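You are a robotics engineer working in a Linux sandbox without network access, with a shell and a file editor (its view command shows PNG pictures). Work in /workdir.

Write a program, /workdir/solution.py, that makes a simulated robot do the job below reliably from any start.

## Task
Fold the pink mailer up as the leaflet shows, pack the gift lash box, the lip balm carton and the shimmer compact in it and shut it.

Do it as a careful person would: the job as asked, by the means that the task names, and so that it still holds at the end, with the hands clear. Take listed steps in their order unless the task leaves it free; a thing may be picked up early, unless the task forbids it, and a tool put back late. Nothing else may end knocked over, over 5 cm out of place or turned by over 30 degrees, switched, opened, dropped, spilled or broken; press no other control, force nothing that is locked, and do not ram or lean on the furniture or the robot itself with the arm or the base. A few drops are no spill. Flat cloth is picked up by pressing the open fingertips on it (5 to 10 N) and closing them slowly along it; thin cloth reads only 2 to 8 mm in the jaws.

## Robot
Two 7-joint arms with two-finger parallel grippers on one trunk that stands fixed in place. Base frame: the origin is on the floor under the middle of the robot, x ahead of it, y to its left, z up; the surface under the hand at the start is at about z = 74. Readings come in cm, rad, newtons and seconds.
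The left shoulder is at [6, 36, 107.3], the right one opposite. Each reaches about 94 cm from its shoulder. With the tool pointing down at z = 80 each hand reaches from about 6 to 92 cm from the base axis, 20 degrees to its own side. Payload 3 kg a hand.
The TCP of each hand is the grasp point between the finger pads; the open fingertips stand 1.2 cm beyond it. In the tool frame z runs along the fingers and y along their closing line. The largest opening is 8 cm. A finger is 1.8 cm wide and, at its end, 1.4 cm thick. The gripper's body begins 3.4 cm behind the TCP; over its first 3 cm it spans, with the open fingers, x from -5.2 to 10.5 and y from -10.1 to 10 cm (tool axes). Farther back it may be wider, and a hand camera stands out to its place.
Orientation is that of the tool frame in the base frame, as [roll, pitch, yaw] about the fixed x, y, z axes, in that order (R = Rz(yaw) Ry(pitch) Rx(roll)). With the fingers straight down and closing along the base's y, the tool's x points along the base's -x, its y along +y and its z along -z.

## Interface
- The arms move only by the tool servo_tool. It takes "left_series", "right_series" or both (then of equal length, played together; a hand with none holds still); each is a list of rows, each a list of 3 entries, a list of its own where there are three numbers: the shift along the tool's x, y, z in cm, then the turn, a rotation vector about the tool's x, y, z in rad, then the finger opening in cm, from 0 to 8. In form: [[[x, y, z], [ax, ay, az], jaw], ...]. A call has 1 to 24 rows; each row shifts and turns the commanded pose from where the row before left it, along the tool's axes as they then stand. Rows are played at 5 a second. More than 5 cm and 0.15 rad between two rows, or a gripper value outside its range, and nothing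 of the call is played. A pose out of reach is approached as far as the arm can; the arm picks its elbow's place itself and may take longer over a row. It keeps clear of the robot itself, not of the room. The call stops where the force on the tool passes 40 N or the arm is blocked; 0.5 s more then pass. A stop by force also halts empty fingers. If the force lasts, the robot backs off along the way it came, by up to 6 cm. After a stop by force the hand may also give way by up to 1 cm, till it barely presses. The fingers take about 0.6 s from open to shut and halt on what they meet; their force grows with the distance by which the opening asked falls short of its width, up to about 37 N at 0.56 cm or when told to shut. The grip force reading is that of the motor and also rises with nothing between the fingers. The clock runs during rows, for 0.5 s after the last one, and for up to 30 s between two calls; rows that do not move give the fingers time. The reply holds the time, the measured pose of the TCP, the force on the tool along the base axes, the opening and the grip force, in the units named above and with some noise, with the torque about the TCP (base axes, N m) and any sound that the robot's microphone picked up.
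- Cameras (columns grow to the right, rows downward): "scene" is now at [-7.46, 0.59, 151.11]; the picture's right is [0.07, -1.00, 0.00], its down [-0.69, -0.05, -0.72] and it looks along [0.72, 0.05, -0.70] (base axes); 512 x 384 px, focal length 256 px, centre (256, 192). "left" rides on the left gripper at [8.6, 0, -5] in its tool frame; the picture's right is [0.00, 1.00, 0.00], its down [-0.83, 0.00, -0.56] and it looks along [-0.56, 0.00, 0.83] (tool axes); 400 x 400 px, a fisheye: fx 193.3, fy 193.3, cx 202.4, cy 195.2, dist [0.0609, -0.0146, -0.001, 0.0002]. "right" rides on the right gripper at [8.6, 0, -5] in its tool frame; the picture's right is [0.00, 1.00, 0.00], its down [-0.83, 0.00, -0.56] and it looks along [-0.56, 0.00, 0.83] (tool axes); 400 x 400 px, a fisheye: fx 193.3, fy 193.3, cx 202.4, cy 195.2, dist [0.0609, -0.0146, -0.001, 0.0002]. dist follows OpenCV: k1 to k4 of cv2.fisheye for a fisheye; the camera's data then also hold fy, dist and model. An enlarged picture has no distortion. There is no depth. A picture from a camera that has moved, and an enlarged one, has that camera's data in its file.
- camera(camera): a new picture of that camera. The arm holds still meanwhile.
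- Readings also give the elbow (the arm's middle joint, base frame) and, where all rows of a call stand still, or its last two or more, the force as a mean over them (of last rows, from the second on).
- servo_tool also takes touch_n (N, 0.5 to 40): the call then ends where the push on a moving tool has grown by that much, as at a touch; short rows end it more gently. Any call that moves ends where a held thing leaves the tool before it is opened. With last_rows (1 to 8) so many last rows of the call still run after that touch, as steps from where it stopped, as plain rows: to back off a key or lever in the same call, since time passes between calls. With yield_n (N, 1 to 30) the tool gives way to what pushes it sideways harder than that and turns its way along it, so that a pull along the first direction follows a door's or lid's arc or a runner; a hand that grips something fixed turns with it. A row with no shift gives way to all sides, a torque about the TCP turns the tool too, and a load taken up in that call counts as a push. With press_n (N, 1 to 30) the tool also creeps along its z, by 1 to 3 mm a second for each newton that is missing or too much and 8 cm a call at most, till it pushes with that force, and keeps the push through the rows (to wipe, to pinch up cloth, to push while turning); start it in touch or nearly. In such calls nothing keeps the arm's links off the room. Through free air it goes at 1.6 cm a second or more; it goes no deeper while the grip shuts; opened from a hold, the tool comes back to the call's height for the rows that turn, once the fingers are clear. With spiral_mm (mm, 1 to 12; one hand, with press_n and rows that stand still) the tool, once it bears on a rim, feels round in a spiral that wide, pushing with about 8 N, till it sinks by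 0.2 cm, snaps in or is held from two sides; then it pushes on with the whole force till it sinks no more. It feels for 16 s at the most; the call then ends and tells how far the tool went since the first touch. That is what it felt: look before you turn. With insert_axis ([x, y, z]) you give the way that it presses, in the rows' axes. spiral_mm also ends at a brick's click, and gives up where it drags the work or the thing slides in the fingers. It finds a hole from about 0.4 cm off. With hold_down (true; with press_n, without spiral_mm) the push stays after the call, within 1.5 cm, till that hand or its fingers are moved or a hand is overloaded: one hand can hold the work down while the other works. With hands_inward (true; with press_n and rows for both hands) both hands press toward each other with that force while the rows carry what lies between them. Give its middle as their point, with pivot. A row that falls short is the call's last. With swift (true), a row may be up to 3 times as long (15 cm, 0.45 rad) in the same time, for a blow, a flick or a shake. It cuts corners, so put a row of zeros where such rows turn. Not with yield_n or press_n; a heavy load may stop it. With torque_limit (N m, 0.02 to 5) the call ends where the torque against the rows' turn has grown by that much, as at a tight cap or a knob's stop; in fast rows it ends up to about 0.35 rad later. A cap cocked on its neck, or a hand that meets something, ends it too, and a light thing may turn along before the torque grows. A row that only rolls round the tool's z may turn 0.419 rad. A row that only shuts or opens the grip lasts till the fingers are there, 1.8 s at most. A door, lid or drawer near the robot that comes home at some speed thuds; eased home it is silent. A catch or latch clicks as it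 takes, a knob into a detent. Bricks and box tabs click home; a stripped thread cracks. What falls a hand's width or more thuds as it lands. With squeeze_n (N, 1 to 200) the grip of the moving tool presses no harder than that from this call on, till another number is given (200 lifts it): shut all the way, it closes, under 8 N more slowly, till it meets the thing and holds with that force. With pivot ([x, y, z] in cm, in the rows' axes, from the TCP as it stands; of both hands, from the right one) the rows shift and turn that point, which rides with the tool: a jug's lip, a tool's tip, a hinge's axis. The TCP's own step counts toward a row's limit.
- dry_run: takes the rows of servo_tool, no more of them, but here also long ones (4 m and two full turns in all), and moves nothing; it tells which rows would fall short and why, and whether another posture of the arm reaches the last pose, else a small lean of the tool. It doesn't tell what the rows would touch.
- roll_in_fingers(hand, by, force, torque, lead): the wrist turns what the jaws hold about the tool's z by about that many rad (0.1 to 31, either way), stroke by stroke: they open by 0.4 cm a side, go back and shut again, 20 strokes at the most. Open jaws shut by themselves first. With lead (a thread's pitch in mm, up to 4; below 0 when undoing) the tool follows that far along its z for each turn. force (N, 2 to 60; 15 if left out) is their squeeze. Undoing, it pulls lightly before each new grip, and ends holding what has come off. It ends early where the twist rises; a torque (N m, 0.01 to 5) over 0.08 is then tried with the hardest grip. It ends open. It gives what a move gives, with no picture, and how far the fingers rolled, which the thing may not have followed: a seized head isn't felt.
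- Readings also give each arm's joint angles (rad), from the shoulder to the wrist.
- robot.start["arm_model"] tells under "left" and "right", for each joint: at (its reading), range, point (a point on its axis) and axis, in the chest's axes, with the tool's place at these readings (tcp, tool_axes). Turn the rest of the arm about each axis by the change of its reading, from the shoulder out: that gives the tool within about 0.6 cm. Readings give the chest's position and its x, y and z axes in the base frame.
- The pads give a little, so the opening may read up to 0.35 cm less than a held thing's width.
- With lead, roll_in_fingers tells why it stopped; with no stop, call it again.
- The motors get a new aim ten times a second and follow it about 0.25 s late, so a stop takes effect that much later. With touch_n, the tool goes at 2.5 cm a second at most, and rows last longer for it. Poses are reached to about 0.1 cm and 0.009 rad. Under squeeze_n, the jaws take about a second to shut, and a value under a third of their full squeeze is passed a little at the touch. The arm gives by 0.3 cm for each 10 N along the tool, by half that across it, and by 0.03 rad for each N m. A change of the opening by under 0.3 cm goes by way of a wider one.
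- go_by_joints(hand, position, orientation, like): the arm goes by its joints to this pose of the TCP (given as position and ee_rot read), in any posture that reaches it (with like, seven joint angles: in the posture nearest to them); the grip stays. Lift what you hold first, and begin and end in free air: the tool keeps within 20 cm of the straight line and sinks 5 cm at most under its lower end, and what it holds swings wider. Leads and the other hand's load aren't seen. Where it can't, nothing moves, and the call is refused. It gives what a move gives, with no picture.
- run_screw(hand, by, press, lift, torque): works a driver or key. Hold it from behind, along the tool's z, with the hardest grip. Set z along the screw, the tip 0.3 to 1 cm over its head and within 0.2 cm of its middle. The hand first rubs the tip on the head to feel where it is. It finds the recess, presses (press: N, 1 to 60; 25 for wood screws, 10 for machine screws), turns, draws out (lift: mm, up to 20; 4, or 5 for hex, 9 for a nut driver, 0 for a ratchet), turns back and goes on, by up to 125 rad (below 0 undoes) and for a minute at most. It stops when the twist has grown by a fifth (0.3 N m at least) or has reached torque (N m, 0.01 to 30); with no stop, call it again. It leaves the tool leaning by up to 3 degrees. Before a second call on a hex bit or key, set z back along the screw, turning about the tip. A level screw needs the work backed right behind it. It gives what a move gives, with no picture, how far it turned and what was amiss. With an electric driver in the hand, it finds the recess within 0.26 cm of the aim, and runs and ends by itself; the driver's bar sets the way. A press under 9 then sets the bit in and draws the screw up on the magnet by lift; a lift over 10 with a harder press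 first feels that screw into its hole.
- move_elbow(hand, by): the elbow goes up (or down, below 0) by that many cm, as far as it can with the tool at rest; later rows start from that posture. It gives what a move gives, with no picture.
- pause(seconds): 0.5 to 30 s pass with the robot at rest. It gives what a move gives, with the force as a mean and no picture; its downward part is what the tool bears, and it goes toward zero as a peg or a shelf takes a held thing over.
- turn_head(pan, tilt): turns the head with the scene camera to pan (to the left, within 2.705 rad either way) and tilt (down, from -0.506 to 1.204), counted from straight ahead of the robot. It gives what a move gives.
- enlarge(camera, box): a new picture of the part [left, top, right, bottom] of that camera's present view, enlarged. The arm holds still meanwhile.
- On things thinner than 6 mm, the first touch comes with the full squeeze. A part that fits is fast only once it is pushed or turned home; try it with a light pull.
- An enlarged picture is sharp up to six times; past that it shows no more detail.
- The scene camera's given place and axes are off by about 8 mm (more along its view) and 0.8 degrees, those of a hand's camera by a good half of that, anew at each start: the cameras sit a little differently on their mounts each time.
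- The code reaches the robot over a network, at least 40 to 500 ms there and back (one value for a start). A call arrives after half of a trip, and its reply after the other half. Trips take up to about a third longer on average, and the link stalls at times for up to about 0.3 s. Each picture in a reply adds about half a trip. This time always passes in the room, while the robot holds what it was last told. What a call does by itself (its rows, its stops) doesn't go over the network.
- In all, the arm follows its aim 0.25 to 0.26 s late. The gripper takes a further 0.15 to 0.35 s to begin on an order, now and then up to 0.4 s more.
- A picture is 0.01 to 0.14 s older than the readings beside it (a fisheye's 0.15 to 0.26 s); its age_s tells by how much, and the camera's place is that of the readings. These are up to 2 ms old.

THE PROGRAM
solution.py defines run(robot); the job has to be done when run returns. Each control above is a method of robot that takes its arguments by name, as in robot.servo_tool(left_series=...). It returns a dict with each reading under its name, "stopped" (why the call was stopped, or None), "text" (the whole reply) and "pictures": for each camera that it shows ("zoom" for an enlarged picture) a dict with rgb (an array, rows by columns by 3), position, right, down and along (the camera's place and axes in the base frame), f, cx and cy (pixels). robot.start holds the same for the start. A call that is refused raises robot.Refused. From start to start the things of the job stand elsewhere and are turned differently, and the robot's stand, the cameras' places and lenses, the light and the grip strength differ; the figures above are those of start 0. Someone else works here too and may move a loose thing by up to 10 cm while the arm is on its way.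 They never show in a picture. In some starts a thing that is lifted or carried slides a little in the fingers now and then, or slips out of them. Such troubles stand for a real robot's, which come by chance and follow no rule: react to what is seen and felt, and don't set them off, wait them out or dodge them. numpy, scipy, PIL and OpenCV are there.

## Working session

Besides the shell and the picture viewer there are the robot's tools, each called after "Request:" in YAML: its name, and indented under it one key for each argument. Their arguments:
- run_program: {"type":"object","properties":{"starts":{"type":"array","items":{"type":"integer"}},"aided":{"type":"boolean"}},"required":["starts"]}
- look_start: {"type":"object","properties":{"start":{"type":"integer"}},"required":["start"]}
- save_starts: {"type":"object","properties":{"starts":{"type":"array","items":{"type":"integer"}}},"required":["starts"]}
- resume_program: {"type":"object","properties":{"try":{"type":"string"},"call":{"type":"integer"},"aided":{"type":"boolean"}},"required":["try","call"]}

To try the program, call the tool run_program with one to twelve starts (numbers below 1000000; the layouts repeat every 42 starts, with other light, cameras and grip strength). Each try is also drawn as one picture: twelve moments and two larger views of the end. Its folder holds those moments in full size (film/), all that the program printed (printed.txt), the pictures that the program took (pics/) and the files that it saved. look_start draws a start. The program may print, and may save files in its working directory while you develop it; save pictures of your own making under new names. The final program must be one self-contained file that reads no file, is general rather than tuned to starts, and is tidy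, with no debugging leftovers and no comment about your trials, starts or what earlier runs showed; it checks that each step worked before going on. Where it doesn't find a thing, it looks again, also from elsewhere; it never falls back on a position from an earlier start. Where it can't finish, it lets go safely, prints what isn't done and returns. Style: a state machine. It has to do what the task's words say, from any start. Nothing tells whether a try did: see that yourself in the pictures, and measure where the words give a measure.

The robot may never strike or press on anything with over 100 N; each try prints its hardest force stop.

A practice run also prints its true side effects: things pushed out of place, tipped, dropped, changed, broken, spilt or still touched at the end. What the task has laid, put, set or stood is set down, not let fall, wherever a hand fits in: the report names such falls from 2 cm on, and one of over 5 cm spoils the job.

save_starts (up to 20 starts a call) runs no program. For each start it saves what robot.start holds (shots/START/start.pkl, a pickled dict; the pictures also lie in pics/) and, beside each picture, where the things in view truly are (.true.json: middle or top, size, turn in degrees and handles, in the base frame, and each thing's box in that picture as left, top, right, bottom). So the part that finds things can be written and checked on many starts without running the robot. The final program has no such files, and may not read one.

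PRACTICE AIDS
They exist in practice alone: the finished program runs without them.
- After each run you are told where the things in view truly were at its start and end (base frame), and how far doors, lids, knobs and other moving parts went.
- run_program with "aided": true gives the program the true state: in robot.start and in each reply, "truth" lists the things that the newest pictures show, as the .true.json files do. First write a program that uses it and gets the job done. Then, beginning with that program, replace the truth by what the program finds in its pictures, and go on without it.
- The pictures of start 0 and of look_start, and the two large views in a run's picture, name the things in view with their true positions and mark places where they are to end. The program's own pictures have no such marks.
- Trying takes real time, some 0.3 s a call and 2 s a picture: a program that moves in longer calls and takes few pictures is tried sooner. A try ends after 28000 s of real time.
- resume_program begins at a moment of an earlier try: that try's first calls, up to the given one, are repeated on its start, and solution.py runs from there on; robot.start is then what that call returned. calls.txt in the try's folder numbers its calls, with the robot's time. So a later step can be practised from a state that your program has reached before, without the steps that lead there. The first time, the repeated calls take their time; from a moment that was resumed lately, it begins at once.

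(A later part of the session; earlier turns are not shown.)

```bash
cd /workdir; for d in runs/074_*; do echo "== $d"; grep -E "Could not|packed|Not done|HALT|Error|thud" $d/printed.txt | cut -c1-220; done; cat build.sh; wc -l src/*.py
```

```text
== runs/074_start133
The mailer is packed and shut.
== runs/074_start44
The mailer is packed and shut.
== runs/074_start60
Could not roll in the left side: the left side did not latch.
The mailer is packed and shut.
== runs/074_start63
Could not roll in the left side: stopped in row 2 (left hand): the force on the tool passed its limit at 40 N (the readings are from after the stop); the commanded pose is now the measured one.
The mailer is packed and shut.
== runs/074_start66
Could not shut the lid: the lid does not stay shut.
Could not shut the lid: the lid does not stay shut.
Could not shut the lid: the lid does not stay shut.
The mailer is packed and shut.
== runs/074_start69
The mailer is packed and shut.
== runs/074_start70
The mailer is packed and shut.
== runs/074_start71
Could not fold up the back wall: stopped in row 3 (right hand): the force on the tool passed its limit at 40 N (the readings are from after the stop); the commanded pose is now the measured one.
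The mailer is packed and shut.
== runs/074_start78
The mailer is packed and shut.
== runs/074_start79
Could not pack the lip balm carton: the lip balm carton is not in the fingers.
The mailer is packed and shut.
== runs/074_start80
Could not roll in the right side: stopped in row 3 (right hand): the force on the tool passed its limit at 40 N (the readings are from after the stop); the commanded pose is now the measured one.
Could not roll in the right side: stopped in row 3 (right hand): the force on the tool passed its limit at 40 N (the readings are from after the stop); the commanded pose is now the measured one.
The mailer is packed and shut.
== runs/074_start96
The mailer is packed and shut.
#!/bin/bash
# ./build.sh            -> final program ; ./build.sh debug OVERRIDE MAXFAIL STOP [state.pkl]
cd /workdir; cat src/*.py > solution.py
if [ "$1" = debug ]; then python3 - "${2:-1}" "${3:-1}" "${4:-none}" "$5" >> solution.py <<'E'
import sys,base64
o,m,s,r=sys.argv[1:]
print(open('dev/debug.py').read().replace('@OVERRIDE@',o).replace('@MAXFAIL@',m).replace('@STOP@',repr(s)).replace('@RESUME@',repr(base64.b64encode(open(r,'rb').read())) if r else 'None'))
E
fi
python3 -m py_compile solution.py && wc -l solution.py
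  206 src/a_base.py
  291 src/b_vision.py
  112 src/c_table.py
  204 src/d_arms.py
  205 src/e_poses.py
  146 src/f_plan.py
  688 src/g_job.py
   63 src/h_run.py
 1915 total
```

```bash
cd /workdir; ./build.sh; grep -n -E "shut|lid|tuck" runs/074_start66/printed.txt | cut -c1-260 | tail -50; ls runs/074_start66
```

```text
1915 solution.py
263:== fold_tuck [] #340 t663
265:L21 #345 t666 fold_tuck a0.75 0s (52.3,22.2,-89.7) err[-0.06  0.05 -0.33]  |tu~1
272:. #354 swing_tuck:1751 r e[-0.05 -0.06  0.07] 0d F[ 0. -1.  0.] w4.98/0
273:. #355 swing_tuck:1752 r e[-0.18 -0.03  0.08] 0d F[-1. -1. -0.] w0.28/37
274:. #356 swing_tuck:1754 r e[0.   0.01 0.04] 0d F[-2. -0.  4.] w0.28/37
275:. #358 swing_tuck:1756 r e[-0.02  0.02  0.04] 0d F[0. 1. 4.] w0.28/37
276:. #359 swing_tuck:1757 r e[-0.06  0.    0.03] 0d F[ 0.  0. -0.] w2.98/0
277:. #360 swing_tuck:1758 r e[-0.03  0.14  0.08] 0d F[1. 0. 1.] w2.98/0
279:L22 #364 t706 fold_tuck a0.62 0s (52.6,22.2,-90.0) err[-0.12 -0.01 -0.19] fr=87 ba=86 LID=0 |tu~45
310:== shut [] #404 t787
315:L25 #412 t797 shut a0.68 0s (51.6,22.2,-90.3) err[-0.1  -0.04  0.19] rw=80(87) |
320:. #417 shut:1827 l e[ 0.1  -0.06  0.04] 0d F[-0.  0.  0.] w4.01/0
321:. #419 shut:1828 l e[-0.01  0.05  0.05] 0d F[ 2. -1.  2.] w6.47/1
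322:. #420 shut:1829 l e[0.04 0.02 0.12] 0d F[ 2. -0.  1.] w6.47/1
323:. #421 shut:1830 l e[-0.22  0.08  0.01] 0d F[-7. -0.  1.] w4.35/2
324:. #423 shut:1832 l e[-0.03 -0.03  0.05] 0d F[-0. -0.  0.] w5.96/0
329:L26 #431 t855 shut a0.75 1s (51.8,22.2,-90.3) err[-0.09  0.02 -0.11] rw=89(82) |LID~76 tu~89
330:Could not shut the lid: the lid does not stay shut.
341:== shut [] #445 t880
342:L28 #448 t880 shut a0.81 0s (51.8,22.2,-90.3) err[-0.11 -0.08 -0.21] rw=89(82) |
347:. #453 shut:1827 l e[-0.13 -0.17  0.06] 0d F[ 0. -0.  0.] w6.46/0
348:. #454 shut:1828 l e[-0.13 -0.15  0.06] 0d F[-0.  1. -0.] w6.46/0
349:. #455 shut:1829 l e[ 0.04 -0.08  0.08] 0d F[ 1. -1.  3.] w6.46/1
350:. #456 shut:1830 l e[-0.24 -0.03  0.03] 0d F[-6.  0.  3.] w4.32/2
351:. #458 shut:1832 l e[-0.1  -0.08  0.05] 0d F[0. 0. 0.] w6.05/0
356:L29 #466 t933 shut a0.76 1s (51.8,22.2,-90.6) err[-0.08 -0.    0.04] rw=89(80) |LID~77 tu~90
357:Could not shut the lid: the lid does not stay shut.
368:== shut [] #480 t956
369:L31 #483 t956 shut a0.75 0s (51.8,22.2,-90.6) err[-0.08  0.03 -0.02] rw=89(80) |
374:. #488 shut:1827 l e[-0.09 -0.03  0.12] 0d F[ 0. -0. -0.] w6.50/0
375:. #489 shut:1828 l e[-0.13  0.04  0.15] 0d F[ 0. -0. -1.] w6.50/0
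376:. #490 shut:1829 l e[-0.09 -0.11  0.07] 0d F[-1.  0.  3.] w6.48/0
377:. #491 shut:1830 l e[-0.32 -0.07  0.02] 0d F[-7.  1.  4.] w4.37/0
378:. #493 shut:1832 l e[-0.1  -0.01 -0.01] 0d F[ 0.  0. -0.] w6.04/0
383:L32 #501 t1009 shut a0.75 1s (51.8,22.2,-90.8) err[-0.09  0.03  0.13] rw=89(80) |LID~77 tu~89
384:Could not shut the lid: the lid does not stay shut.
395:== shut [] #516 t1034
396:L34 #519 t1034 shut a0.74 0s (51.8,22.2,-90.8) err[-0.07  0.01  0.27] rw=89(81) lw=95(99) |
401:. #524 shut:1827 l e[-0.1  -0.04 -0.09] 0d F[0. 0. 1.] w6.53/0
402:. #525 shut:1828 l e[-0.09 -0.02 -0.08] 0d F[-0.  0.  0.] w6.53/0
403:. #526 shut:1829 l e[-0.06 -0.11  0.04] 0d F[-2.  0.  6.] w6.51/0
404:. #527 shut:1830 l e[-0.32 -0.07  0.  ] 0d F[-5.  1.  7.] w4.33/0
405:. #529 shut:1832 l e[-0.11 -0.08  0.02] 0d F[-0.  0. -1.] w6.05/0
410:L35 #537 t1086 shut a0.81 1s (51.9,22.2,-90.8) err[-0.1   0.01  0.09] rw=89(81) lw=95(101) |LID~86 tu~86
417:The mailer is packed and shut.
calls.txt
film
film.png
joints.txt
look01.pkl
look02.pkl
look03.pkl
look04.pkl
look05.pkl
look06.pkl
look07.pkl
look08.pkl
look09.pkl
look10.pkl
look11.pkl
look12.pkl
look13.pkl
look14.pkl
look15.pkl
look16.pkl
look17.pkl
look18.pkl
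look19.pkl
look20.pkl
look21.pkl
look22.pkl
look23.pkl
look24.pkl
look25.pkl
look26.pkl
look27.pkl
look28.pkl
look29.pkl
look30.pkl
look31.pkl
look32.pkl
look33.pkl
look34.pkl
look35.pkl
pics
printed.txt
solution.py
state114.pkl
state148.pkl
state17.pkl
state179.pkl
state221.pkl
state260.pkl
state289.pkl
state314.pkl
state340.pkl
state364.pkl
state380.pkl
state404.pkl
state445.pkl
state480.pkl
state516.pkl
state537.pkl
state54.pkl
```

```bash
cd /workdir; sed -n 470,690p src/g_job.py; cat src/h_run.py
```

```text
            slot = gift.free_slot(self.frame, view)
            self.seek(gift)
            if self.crowds(gift) > 0.8 or over_slot(self.frame, slot, 2.2).stretch(1) > STRETCH + 2.5:
                self.make_room(gift)
            self.pick_up(gift)
            self.put_in(gift, slot)
        self.unpacked.remove(gift)
        self.table.gifts.pop(gift, None)

    def seek(self, gift):
        """Looks for a gift with the head's camera, and failing that with the right hand's."""
        if any(self.table.find_gifts(view(), [gift]) for view in (self.eyes.over_gifts, self.eyes.over_table)):
            return
        for x, y in ((45, -30), (64, -30), (64, -8), (45, -8)):
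            station = Pose(vec(x, y, 104), FINGERS_DOWN, 8)
            self.arms.go(1, station, station, step=4.5)
            if self.table.find_gifts(self.eyes.view('right'), [gift]):
                return
        raise Trouble(f'the {gift.name} is not seen')

    def crowds(self, gift):
        return crowding(self.mailer.standing(), self.frame, [self.table.gifts[gift]])

    def make_room(self, gift):
        """Stands the mailer clear of a gift; where that is beyond the right hand's reach, the gift is moved too."""
        if self.table.gifts[gift].y > 1.5:
            self.shift_mailer(pinch_work(self.frame, -1, -6, HELD))
            self.pick_up(gift)
            self.set_aside(gift)
        self.shift_mailer(lid_work(self.frame))

    def shift_mailer(self, work):
        self.present(-1, -6, work, (52, 15))
        self.let_go()
        self.step_aside(1)

    def set_aside(self, gift):
        arms, frame, spot = self.arms, self.table.gifts[gift], free_spot(self.table)
        down = arms.aims[1].shifted(spot - frame.origin)
        arms.go(1, arms.aims[1].raised(3), down.raised(3), down.raised(0.8))
        arms.feel(1, down.raised(-BOARD - 0.2))
        arms.grip(1, gift.width + 2.4)
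        arms.go(1, arms.aims[1].raised(14))
        self.table.gifts[gift] = Frame(*spot[:2], frame.yaw)
        self.step_aside(1)

    def hover_over(self, gift):
        """Brings the right hand close over a gift and sees exactly where it and its neighbours lie."""
        for height in (6, 6, 14, 6, 6):
            require(self.crowds(gift) < 2.5, f'the {gift.name} lies too close to the mailer')
            frame = self.table.gifts[gift]
            self.arms.go(1, *[round_gift(gift, frame, height)] * 2)
            view = self.eyes.view('right')
            seen = {other: other.find(view, frame.origin[:2], (16, 16)) for other in self.unpacked}
            self.table.gifts.update({other: place for other, place in seen.items() if place})
            if seen[gift] and height < 10 and np.linalg.norm(seen[gift].origin - frame.origin) < 1.2:
                return seen[gift]
        raise Trouble(f'the {gift.name} is not seen from above')

    def pick_up(self, gift):
        """Grips a gift across its width; one that lies too close to another is first pushed clear of it."""
        arms = self.arms
        arms.go(1, round_gift(gift, self.table.gifts[gift], 14), step=4.5)
        frame, push = self.hover_over(gift), push_for_fingers(gift, self.table)
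        if push:
            start = behind_gift(gift, frame, push)
            arms.grip(1, 0, squeeze_n=200)
            arms.go(1, start.raised(3))
            arms.go(1, start, step=0.5, touch_n=8)
            arms.go(1, *[start.shifted(frame.along(0, push + np.sign(push) * beyond, up))
                         for beyond, up in ((1, 0.7), (0, 0.8), (0, 3))], step=0.8)
            self.table.gifts[gift] = frame.moved(0, push)
            frame = self.hover_over(gift)
        arms.go(1, round_gift(gift, frame, 2.6))
        arms.go(1, round_gift(gift, frame, 0.6), step=0.4, touch_n=8)
        arms.feel(1, round_gift(gift, frame, -BOARD - 0.2))
        arms.go(1, arms.aims[1].raised(max(0.1, 0.45 - 4 * abs(arms.aims[1].axes[2, 1]))))
        arms.grip(1, 0, squeeze_n=20)
        self.check_hold(gift)

    def check_hold(self, gift):
        require(gift.width - 1.2 < self.arms.width(1) < gift.width + 0.8, f'the {gift.name} is not in the fingers')

    def put_in(self, gift, slot):
        """Carries the gift low and wide of the lid, then over the side wall and down as far as the hand fits."""
        arms, lifted = self.arms, self.arms.aims[1].raised(3)
        outward = self.frame.along(max(29 - self.frame.to_local(lifted.position)[0], 0), 0, 0)
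        arms.go(1, lifted, lifted.shifted(outward), over_slot(self.frame, 29, 4))
        self.check_hold(gift)
        self.look()
        frame = self.frame
        arms.go(1, *[over_slot(frame, x, z) for x, z in ((29, 4), (24, 4), (22, 9), (slot, 9), (slot, 4.5))])
        self.check_hold(gift)
        arms.feel(1, over_slot(frame, slot, 2.2), 0.3)
        arms.grip(1, arms.width(1) + 0.7)
        arms.go(1, over_slot(frame, slot, 11).opened(arms.aims[1].jaw), over_slot(frame, 0, 12).opened(8))
        inside = gift.lies_in(frame, self.eyes.view('right'))
        arms.go(1, over_slot(frame, 29, 12).opened(8))
        require(inside, f'the {gift.name} is not in the mailer')

    def lid_lean(self):
        return self.fold('back') + self.fold('lid') - 90

    def fold_tuck(self):
        self.unsure = [angles('tuck', 0, 70)]
        self.withdraw(1)
        self.look(*self.unsure)
        if self.fold('tuck') < 30:
            self.present(-1, -6, lid_work(self.frame), (52, 15))
            self.press_front(12)
            self.swing_tuck(5.8, (self.lid_lean(), 92), (self.lid_lean(), 48), 1)
            self.look(*self.unsure)
            require(self.fold('tuck') > 30, 'the tuck flap is not folded')

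    def swing_tuck(self, x, far, rest, seconds):
        """The right hand pinches the tuck flap, holds lid and flap at the far angles and lets go where they rest."""
        arms, frame, start = self.arms, self.frame, (self.lid_lean(), self.fold('tuck'))
        arms.go(1, round_tuck(frame, *start, 5, 18), round_tuck(frame, *start, 5, x))
        arms.grip(1, 0, squeeze_n=200)
        if arms.width(1) > 0.1:
            arms.go(1, *[round_tuck(frame, *stage, 0, x) for stage in np.linspace(start, far, 14)])
            arms.wait(seconds)
            arms.go(1, *[round_tuck(frame, *stage, 0, x) for stage in np.linspace(far, rest, 5)])
        arms.grip(1, 3)
        arms.go(1, arms.aims[1].shifted(frame.along(19 - x, 0, 0)))
        self.withdraw(1)

    def fold_wing(self, side):
        arms, name = self.arms, f'{HAND[side]} wing'
        self.unsure = [angles(name, 0, 108, 4)]
        if self.holder == side:
            self.withdraw(-side)
        self.present(-side, -6 if side > 0 else 5, lid_work(self.frame), (52, 15))
        self.press_front(12)
        for hold in (0.5, 4, 12):
            frame, lid = self.frame, self.lid_lean()
            path = [on_wing(frame, side, lid, angle) for angle in (-30, *range(-10, 81, 10))]
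            arms.go(side, path[0].shifted(frame.along(7 * side, 0, 0)), *path,
                    *[round_wing(frame, side, lid, 9.95, 3.4, jaw) for jaw in (1, 2, 3, 4.4, 4.4, 4.4)])
            arms.go(side, round_wing(frame, side, lid, 6.2, 3.4, 4.4), step=0.6)
            closing, opening = ([round_wing(frame, side, lid, 6.2, *jaws) for jaws in stages] for stages in (
                ((3, 3.7), (2.5, 3), (2, 2.3), (1.4, 1.6), (0.8, 1)), ((1.5, 2), (2.4, 3.2), (3.4, 4.4), (3.4, 4.4))))
            arms.go(side, *closing[:-1], closing[-1].opened(0), squeeze_n=200)
            arms.wait(hold)
            arms.go(side, *opening, round_wing(frame, side, lid, 10.5, 3.4, 4.4), step=1.2)
            arms.go(side, round_wing(frame, side, lid, 19, 3.4, 4.4))
            self.withdraw(side)
            self.look(*self.unsure)
            if self.fold(name) > 90:
                return
        require(self.fold(name) > 86, f'the {name} does not stay in')

    def lid_path(self):
        """From where the lid stands, the left hand's way that curls the tuck flap in and steers it behind the wall."""
        frame, start = self.frame, self.lid_lean()
        if start > 62:
            return [on_lid(frame, 60, 0, 6.5)]
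        stages = [(-4, 30, 0), (-4, 50, 0), (-1, 65, 0), (3, 80, 0), (8, 95, 0), (14, 105, 0), (22, 110, 0.1),
                  (30, 112, 0.2), (38, 113, 0.3), (46, 113, 0.3), (53, 113, 0.3), (59, 113, 0.3), (64, 113, 0.3),
                  (68, 112, 0.3), (71, 110, 0.3)]
        if start > 8:
            lead = ramp(start, (12, 40), (0, 16))  # a creased lid gives way to the finger, which has to keep ahead
            stages = [(max(lid, min(start + lead * ramp(tuck, (30, 50), (0.3, 1)), ramp(tuck, (60, 85), (66, 61)))),
                       tuck, gap) for lid, tuck, gap in stages]
        return ([on_tuck(frame, lid, tuck, ramp(lid, (9, 64), (0, 35)), gap) for lid, tuck, gap in stages]
                + [on_lid(frame, 71 + 5 * part, 35 * (1 - part), 4 + 2.5 * part) for part in np.linspace(0.2, 1, 6)])

    def hold_ridge(self, side):
        self.arms.go(side, on_ridge(self.frame, side, 5, 19))
        self.arms.rest_on(side, on_ridge(self.frame, side, 0), 17)

    def leave_ridge(self, side):
        self.arms.lift_off(side)
        self.arms.go(side, on_ridge(self.frame, side, 5, 19))
        self.withdraw(side)

    def reopen(self):
        """Draws a half-shut lid back up by its tuck flap, which has stayed outside the front wall."""
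        self.withdraw(-1, ELBOW_SWING[-1])
        self.hold_ridge(-1)
        self.swing_tuck(6.6, (-36, 88), (0, 50), 5)
        self.leave_ridge(-1)
        self.look(*self.unsure)
        require(self.lid_lean() < 30, 'the lid did not come back up')

    def shut(self):
        arms, self.unsure = self.arms, [lid_shapes()]
        self.let_go()
        self.look()
        if 30 < self.lid_lean() < 64 and self.fold('tuck') < 60:
            self.reopen()
        self.hold_ridge(1)
        frame, path = self.frame, self.lid_path()
        arms.go(-1, path[0].shifted(frame.along(-22, 0, 3)), path[0].raised(3), path[0])
        arms.go(-1, *path, step=1)
        arms.go(-1, on_lid(frame, 92, 0, 6.5), step=0.5)
        arms.go(-1, *[on_lid(frame, 92, 12, jaw) for jaw in (6.5, 6.1, 5.7, 5.35, 5, 4.65, 4.3)])
        arms.wait(10)
        arms.go(-1, on_lid(frame, 92, 12, 4.3).opened(6).raised(0.6), on_lid(frame, 92, 0, 6).raised(10), step=1)
        self.leave_ridge(1)
        self.withdraw(-1)
        arms.wait(3)
        self.look(*self.unsure)
        require(self.lid_lean() > 83 and self.fold('tuck') > 75, 'the lid does not stay shut')

    def recover(self):
        """Lets go, and finds the mailer and the folds that were being made afresh."""
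        self.free_hands()
        if self.table:
            view = self.eyes.over_table()
            moved = search_mailer(view, self.mailer.folds, self.frame.yaw + np.arange(-60, 61, 30))
            self.mailer = max((follow_mailer(guess, [view], self.unsure, []) for guess in (self.mailer, moved)),
                              key=lambda guess: agreement(guess, [view]))
            if agreement(self.mailer, [view]) < 0.27:
                self.eyes.turn_head(*next(self.head_poses))
                raise Trouble('the mailer is not seen from the head')
            for side in HAND:
                self.withdraw(side)
            self.look(*self.unsure)


# ---------------------------------------------------------------- the state machine

TRIES = 5


class State(enum.Enum):
    SURVEY = 'find the mailer'
    FRONT_WALL = 'fold up the front wall'
    BACK_WALL = 'fold up the back wall'
    LEFT_EARS = 'fold in the left ears'
    RIGHT_EARS = 'fold in the right ears'
    RIGHT_SIDE = 'roll in the right side'
    LEFT_SIDE = 'roll in the left side'
    LASH_BOX = 'pack the gift lash box'
    BALM = 'pack the lip balm carton'
    COMPACT = 'pack the shimmer compact'
    TUCK = 'fold the tuck flap'
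    RIGHT_WING = 'fold the right wing'
    LEFT_WING = 'fold the left wing'
    LID = 'shut the lid'
    RECOVER = 'let go and look again'
    FINISH = 'take the hands away'
    END = 'end'


def run(robot):
    job = Job(robot)
    machine = {  # state: (its action, the action's arguments, the state that follows if it works)
        State.SURVEY: (job.survey, (), State.FRONT_WALL),
        State.FRONT_WALL: (job.fold_front, (), State.BACK_WALL),
        State.BACK_WALL: (job.fold_back, (), State.LEFT_EARS),
        State.LEFT_EARS: (job.fold_ears, (-1,), State.RIGHT_EARS),
        State.RIGHT_EARS: (job.fold_ears, (1,), State.RIGHT_SIDE),
        State.RIGHT_SIDE: (job.fold_side, (1,), State.LEFT_SIDE),
        State.LEFT_SIDE: (job.fold_side, (-1,), State.LASH_BOX),
        State.LASH_BOX: (job.pack, (GIFTS[0],), State.BALM),
        State.BALM: (job.pack, (GIFTS[1],), State.COMPACT),
        State.COMPACT: (job.pack, (GIFTS[2],), State.TUCK),
        State.TUCK: (job.fold_tuck, (), State.RIGHT_WING),
        State.RIGHT_WING: (job.fold_wing, (1,), State.LEFT_WING),
        State.LEFT_WING: (job.fold_wing, (-1,), State.LID),
        State.LID: (job.shut, (), State.FINISH),
        State.RECOVER: (job.recover, (), None),
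        State.FINISH: (job.free_hands, (), State.END),
    }
    to_do = [state for state in machine if state not in (State.RECOVER, State.FINISH)]
    state, failures = State.SURVEY, 0
    while state is not State.END:
        action, arguments, following = machine[state]
        try:
            action(*arguments)
        except (Trouble, robot.Refused) as trouble:
            print(f'Could not {state.value}: {trouble}.')
            failures += 1
            state = State.RECOVER if failures < TRIES and to_do else State.FINISH if failures < TRIES + 2 else State.END
        else:
            if state in to_do:
                to_do.remove(state)
                failures = 0
            state = following or to_do[0]
    print('Not done: ' + ', '.join(state.value for state in to_do) + '.' if to_do else 'The mailer is packed and shut.')
```

```bash
cd /workdir; sed -n 305,420p runs/074_start66/printed.txt | cut -c1-260
```

```text
. #396 fold_wing:1776 l e[-0.19 -0.01  0.05] 1d F[-2.  1.  2.] w0.59/36
. #398 fold_wing:1778 l e[-0.08 -0.13  0.01] 0d F[ 2. -0.  1.] w4.37/0
. #399 fold_wing:1779 l e[ 0.07 -0.02  0.15] 0d F[-0.  0.  0.] w4.37/0
. #401 withdraw:1238 l e[ 0.01 -0.1  -0.05] 0d F[-0.  0.  0.] w8.00/0
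L24 #404 t787 fold_wing a0.69 0s (52.8,22.4,-89.7) err[-0.07  0.01  0.45] fr=87 ba=89 LID=-1 |lw~97
== shut [] #404 t787
. #405 stand_front:1268 r e[ 0.06 -0.26  0.01] 0d F[-2. -0.  0.] w0.26/37
. #406 let_go:1277 r e[ 0.06 -0.26  0.  ] 0d F[-0.  1. -0.] w2.93/0
. #407 let_go:1279 r e[ 0.05 -0.17 -0.12] 1d F[-0. -1.  0.] w2.93/0
. #409 withdraw:1238 r e[ 0.08 -0.34 -0.15] 0d F[-0.  0.  0.] w8.01/0
L25 #412 t797 shut a0.68 0s (51.6,22.2,-90.3) err[-0.1  -0.04  0.19] rw=80(87) |
. #413 hold_ridge:1802 r e[-0.07 -0.1  -0.02] 0d F[ 0. -0. -0.] w6.99/0
. #414 rest_on:796 r e[-0.08 -0.08 -0.1 ] 1d F[-1. -1.  0.] w6.99/0
. #415 rest_on:797 r e[-0.08  0.06  0.37] 0d F[-0. -2.  9.] w7.00/1
. #416 bear:790 r e[0.   0.16 0.71] 1d F[-0.  1. 14.] w7.00/0
. #417 shut:1827 l e[ 0.1  -0.06  0.04] 0d F[-0.  0.  0.] w4.01/0
. #419 shut:1828 l e[-0.01  0.05  0.05] 0d F[ 2. -1.  2.] w6.47/1
. #420 shut:1829 l e[0.04 0.02 0.12] 0d F[ 2. -0.  1.] w6.47/1
. #421 shut:1830 l e[-0.22  0.08  0.01] 0d F[-7. -0.  1.] w4.35/2
. #423 shut:1832 l e[-0.03 -0.03  0.05] 0d F[-0. -0.  0.] w5.96/0
. #424 lift_off:803 r e[-0.22 -0.03  0.09] 0d F[0. 0. 0.] w6.99/0
. #425 leave_ridge:1807 r e[-0.14  0.06  0.  ] 0d F[ 0.  1. -0.] w6.99/0
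. #426 withdraw:1238 r e[-0.08 -0.03  0.02] 0d F[-1. -0. -1.] w8.01/0
. #427 withdraw:1238 l e[ 0.06 -0.09  0.06] 0d F[-0.  0.  1.] w7.94/0
L26 #431 t855 shut a0.75 1s (51.8,22.2,-90.3) err[-0.09  0.02 -0.11] rw=89(82) |LID~76 tu~89
Could not shut the lid: the lid does not stay shut.
== recover [] #431 t855
. #432 free_hands:1320 r e[-0.1   0.04 -0.04] 0d F[0. 0. 0.] w8.01/0
. #433 free_hands:1321 r e[0.   0.03 0.  ] 0d F[ 0.  1. -0.] w8.01/0
. #434 step_aside:1242 r e[-0.02  0.09  0.13] 0d F[-0. -0.  0.] w8.01/0
. #436 free_hands:1320 l e[ 0.05 -0.07  0.08] 0d F[-0. -0. -0.] w7.94/0
. #437 free_hands:1321 l e[0.18 0.03 0.05] 0d F[-0.  0.  1.] w7.94/0
. #438 step_aside:1242 l e[ 0.27 -0.14  0.01] 0d F[ 0. -0. -1.] w7.94/0
. #440 withdraw:1238 r e[-0.2  -0.04  0.13] 0d F[ 0. -1.  0.] w8.01/0
. #442 withdraw:1238 l e[-0.06 -0.16 -0.03] 0d F[1. 0. 0.] w7.94/0
L27 #445 t880 recover a0.80 1s (51.8,22.2,-90.3) err[-0.1   0.02 -0.19] rw=89(82) |LID~87 tu~84
== shut [] #445 t880
L28 #448 t880 shut a0.81 0s (51.8,22.2,-90.3) err[-0.11 -0.08 -0.21] rw=89(82) |
. #449 hold_ridge:1802 r e[ 0.07 -0.02  0.01] 0d F[ 0. -0.  0.] w7.02/0
. #450 rest_on:796 r e[ 0.07  0.04 -0.08] 0d F[ 0. -0.  0.] w7.02/0
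. #451 rest_on:797 r e[0.07 0.06 0.38] 1d F[0. 1. 6.] w7.01/0
. #452 bear:790 r e[0.16 0.19 0.83] 1d F[-1.  1. 17.] w7.01/0
. #453 shut:1827 l e[-0.13 -0.17  0.06] 0d F[ 0. -0.  0.] w6.46/0
. #454 shut:1828 l e[-0.13 -0.15  0.06] 0d F[-0.  1. -0.] w6.46/0
. #455 shut:1829 l e[ 0.04 -0.08  0.08] 0d F[ 1. -1.  3.] w6.46/1
. #456 shut:1830 l e[-0.24 -0.03  0.03] 0d F[-6.  0.  3.] w4.32/2
. #458 shut:1832 l e[-0.1  -0.08  0.05] 0d F[0. 0. 0.] w6.05/0
. #459 lift_off:803 r e[-0.02 -0.04  0.  ] 0d F[-0.  0. -0.] w7.02/0
. #460 leave_ridge:1807 r e[-0.07  0.17  0.08] 0d F[-0.  1. -1.] w7.02/0
. #461 withdraw:1238 r e[ 0.07  0.   -0.03] 0d F[-1.  1. -0.] w8.00/0
. #462 withdraw:1238 l e[-0.13 -0.04  0.17] 0d F[-1. -0.  0.] w7.98/0
L29 #466 t933 shut a0.76 1s (51.8,22.2,-90.6) err[-0.08 -0.    0.04] rw=89(80) |LID~77 tu~90
Could not shut the lid: the lid does not stay shut.
== recover [] #466 t933
. #467 free_hands:1320 r e[0.11 0.02 0.01] 0d F[0. 0. 0.] w8.00/0
. #468 free_hands:1321 r e[ 0.19  0.01 -0.07] 0d F[0. 0. 1.] w8.00/0
. #469 step_aside:1242 r e[-0.27  0.06  0.09] 0d F[-0.  0. -0.] w8.00/0
. #471 free_hands:1320 l e[-0.13 -0.04  0.1 ] 0d F[-0.  0.  0.] w7.98/0
. #472 free_hands:1321 l e[-0.09 -0.05  0.19] 0d F[-0. -0.  0.] w7.98/0
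. #473 step_aside:1242 l e[-0.04  0.06  0.  ] 0d F[-0.  0. -0.] w7.98/0
. #475 withdraw:1238 r e[ 0.06 -0.08  0.07] 0d F[-0. -1.  0.] w8.00/0
. #477 withdraw:1238 l e[ 0.18 -0.08  0.11] 0d F[ 1. -0.  0.] w7.98/0
L30 #480 t956 recover a0.75 1s (51.8,22.2,-90.6) err[-0.08  0.01  0.01] rw=89(80) |LID~76 tu~89
== shut [] #480 t956
L31 #483 t956 shut a0.75 0s (51.8,22.2,-90.6) err[-0.08  0.03 -0.02] rw=89(80) |
. #484 hold_ridge:1802 r e[0.06 0.01 0.01] 0d F[ 1. -0.  1.] w7.02/0
. #485 rest_on:796 r e[ 0.07 -0.12  0.08] 0d F[-0. -0.  0.] w7.02/0
. #486 rest_on:797 r e[0.04 0.03 0.36] 0d F[ 1. -1.  8.] w7.01/0
. #487 bear:790 r e[0.1  0.17 0.74] 1d F[ 1. -1. 16.] w7.01/0
. #488 shut:1827 l e[-0.09 -0.03  0.12] 0d F[ 0. -0. -0.] w6.50/0
. #489 shut:1828 l e[-0.13  0.04  0.15] 0d F[ 0. -0. -1.] w6.50/0
. #490 shut:1829 l e[-0.09 -0.11  0.07] 0d F[-1.  0.  3.] w6.48/0
. #491 shut:1830 l e[-0.32 -0.07  0.02] 0d F[-7.  1.  4.] w4.37/0
. #493 shut:1832 l e[-0.1  -0.01 -0.01] 0d F[ 0.  0. -0.] w6.04/0
. #494 lift_off:803 r e[0.03 0.02 0.05] 0d F[-1.  0. -0.] w7.02/0
. #495 leave_ridge:1807 r e[-0.16 -0.09 -0.13] 0d F[-0.  1.  0.] w7.02/0
. #496 withdraw:1238 r e[ 0.04  0.05 -0.05] 0d F[-0. -0. -1.] w8.02/0
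. #497 withdraw:1238 l e[-0.04 -0.05  0.03] 0d F[0. 0. 0.] w8.00/0
L32 #501 t1009 shut a0.75 1s (51.8,22.2,-90.8) err[-0.09  0.03  0.13] rw=89(80) |LID~77 tu~89
Could not shut the lid: the lid does not stay shut.
== recover [] #501 t1009
. #502 free_hands:1320 r e[0.07 0.01 0.01] 0d F[-0. -1.  1.] w8.02/0
. #503 free_hands:1321 r e[ 0.13 -0.13 -0.07] 0d F[ 0.  0. -0.] w8.02/0
. #504 step_aside:1242 r e[ 0.1  -0.12  0.07] 0d F[ 0.  0. -0.] w8.02/0
. #506 free_hands:1320 l e[-0.01 -0.05 -0.02] 0d F[ 0. -0. -0.] w8.00/0
. #507 free_hands:1321 l e[-0.05  0.04 -0.11] 0d F[-0. -0.  0.] w8.00/0
. #508 step_aside:1242 l e[ 0.05 -0.15 -0.18] 0d F[-0.  1.  1.] w8.00/0
. #511 withdraw:1238 r e[ 0.4   0.13 -0.09] 0d F[ 0. -0.  0.] w8.02/0
. #513 withdraw:1238 l e[-0.23 -0.02 -0.13] 0d F[-0.  0.  0.] w8.00/0
L33 #516 t1034 recover a0.76 1s (51.8,22.2,-90.8) err[-0.08  0.01  0.23] rw=89(79) |LID~76 tu~89
== shut [] #516 t1034
L34 #519 t1034 shut a0.74 0s (51.8,22.2,-90.8) err[-0.07  0.01  0.27] rw=89(81) lw=95(99) |
. #520 hold_ridge:1802 r e[ 0.11 -0.1   0.04] 0d F[ 0.  0. -0.] w7.00/0
. #521 rest_on:796 r e[-0.07 -0.01 -0.27] 0d F[-0. -1. -0.] w7.00/0
. #522 rest_on:797 r e[0.03 0.   0.38] 1d F[-3.  0.  8.] w7.01/1
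. #523 bear:790 r e[0.18 0.08 0.76] 1d F[ 1.  1. 16.] w7.01/0
. #524 shut:1827 l e[-0.1  -0.04 -0.09] 0d F[0. 0. 1.] w6.53/0
. #525 shut:1828 l e[-0.09 -0.02 -0.08] 0d F[-0.  0.  0.] w6.53/0
. #526 shut:1829 l e[-0.06 -0.11  0.04] 0d F[-2.  0.  6.] w6.51/0
. #527 shut:1830 l e[-0.32 -0.07  0.  ] 0d F[-5.  1.  7.] w4.33/0
. #529 shut:1832 l e[-0.11 -0.08  0.02] 0d F[-0.  0. -1.] w6.05/0
. #530 lift_off:803 r e[ 0.04 -0.06 -0.01] 0d F[-0. -0.  0.] w7.00/0
. #531 leave_ridge:1807 r e[-0.02 -0.04 -0.16] 0d F[ 0.  0. -2.] w7.00/0
. #532 withdraw:1238 r e[ 0.02 -0.01 -0.03] 0d F[ 0.  0. -0.] w8.00/0
. #533 withdraw:1238 l e[-0.06  0.07  0.  ] 0d F[ 0.  0. -0.] w7.99/0
L35 #537 t1086 shut a0.81 1s (51.9,22.2,-90.8) err[-0.1   0.01  0.09] rw=89(81) lw=95(101) |LID~86 tu~86
. #538 free_hands:1320 r e[-0.1  -0.02  0.  ] 0d F[ 0. -0.  0.] w8.00/0
. #539 free_hands:1321 r e[ 0.02 -0.06  0.  ] 0d F[ 0.  1. -1.] w8.00/0
. #540 step_aside:1242 r e[-0.03 -0.25  0.12] 0d F[0. 0. 1.] w8.00/0
. #542 free_hands:1320 l e[-0.05 -0.03 -0.03] 0d F[ 1. -0.  0.] w7.99/0
. #543 free_hands:1321 l e[-0.23 -0.18  0.  ] 0d F[1. 0. 0.] w7.99/0
. #544 step_aside:1242 l e[-0.14 -0.02 -0.04] 0d F[ 1.  0. -0.] w7.99/0
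The mailer is packed and shut.
                                                                                                    
                                                                                                    
                                                                                                    
```

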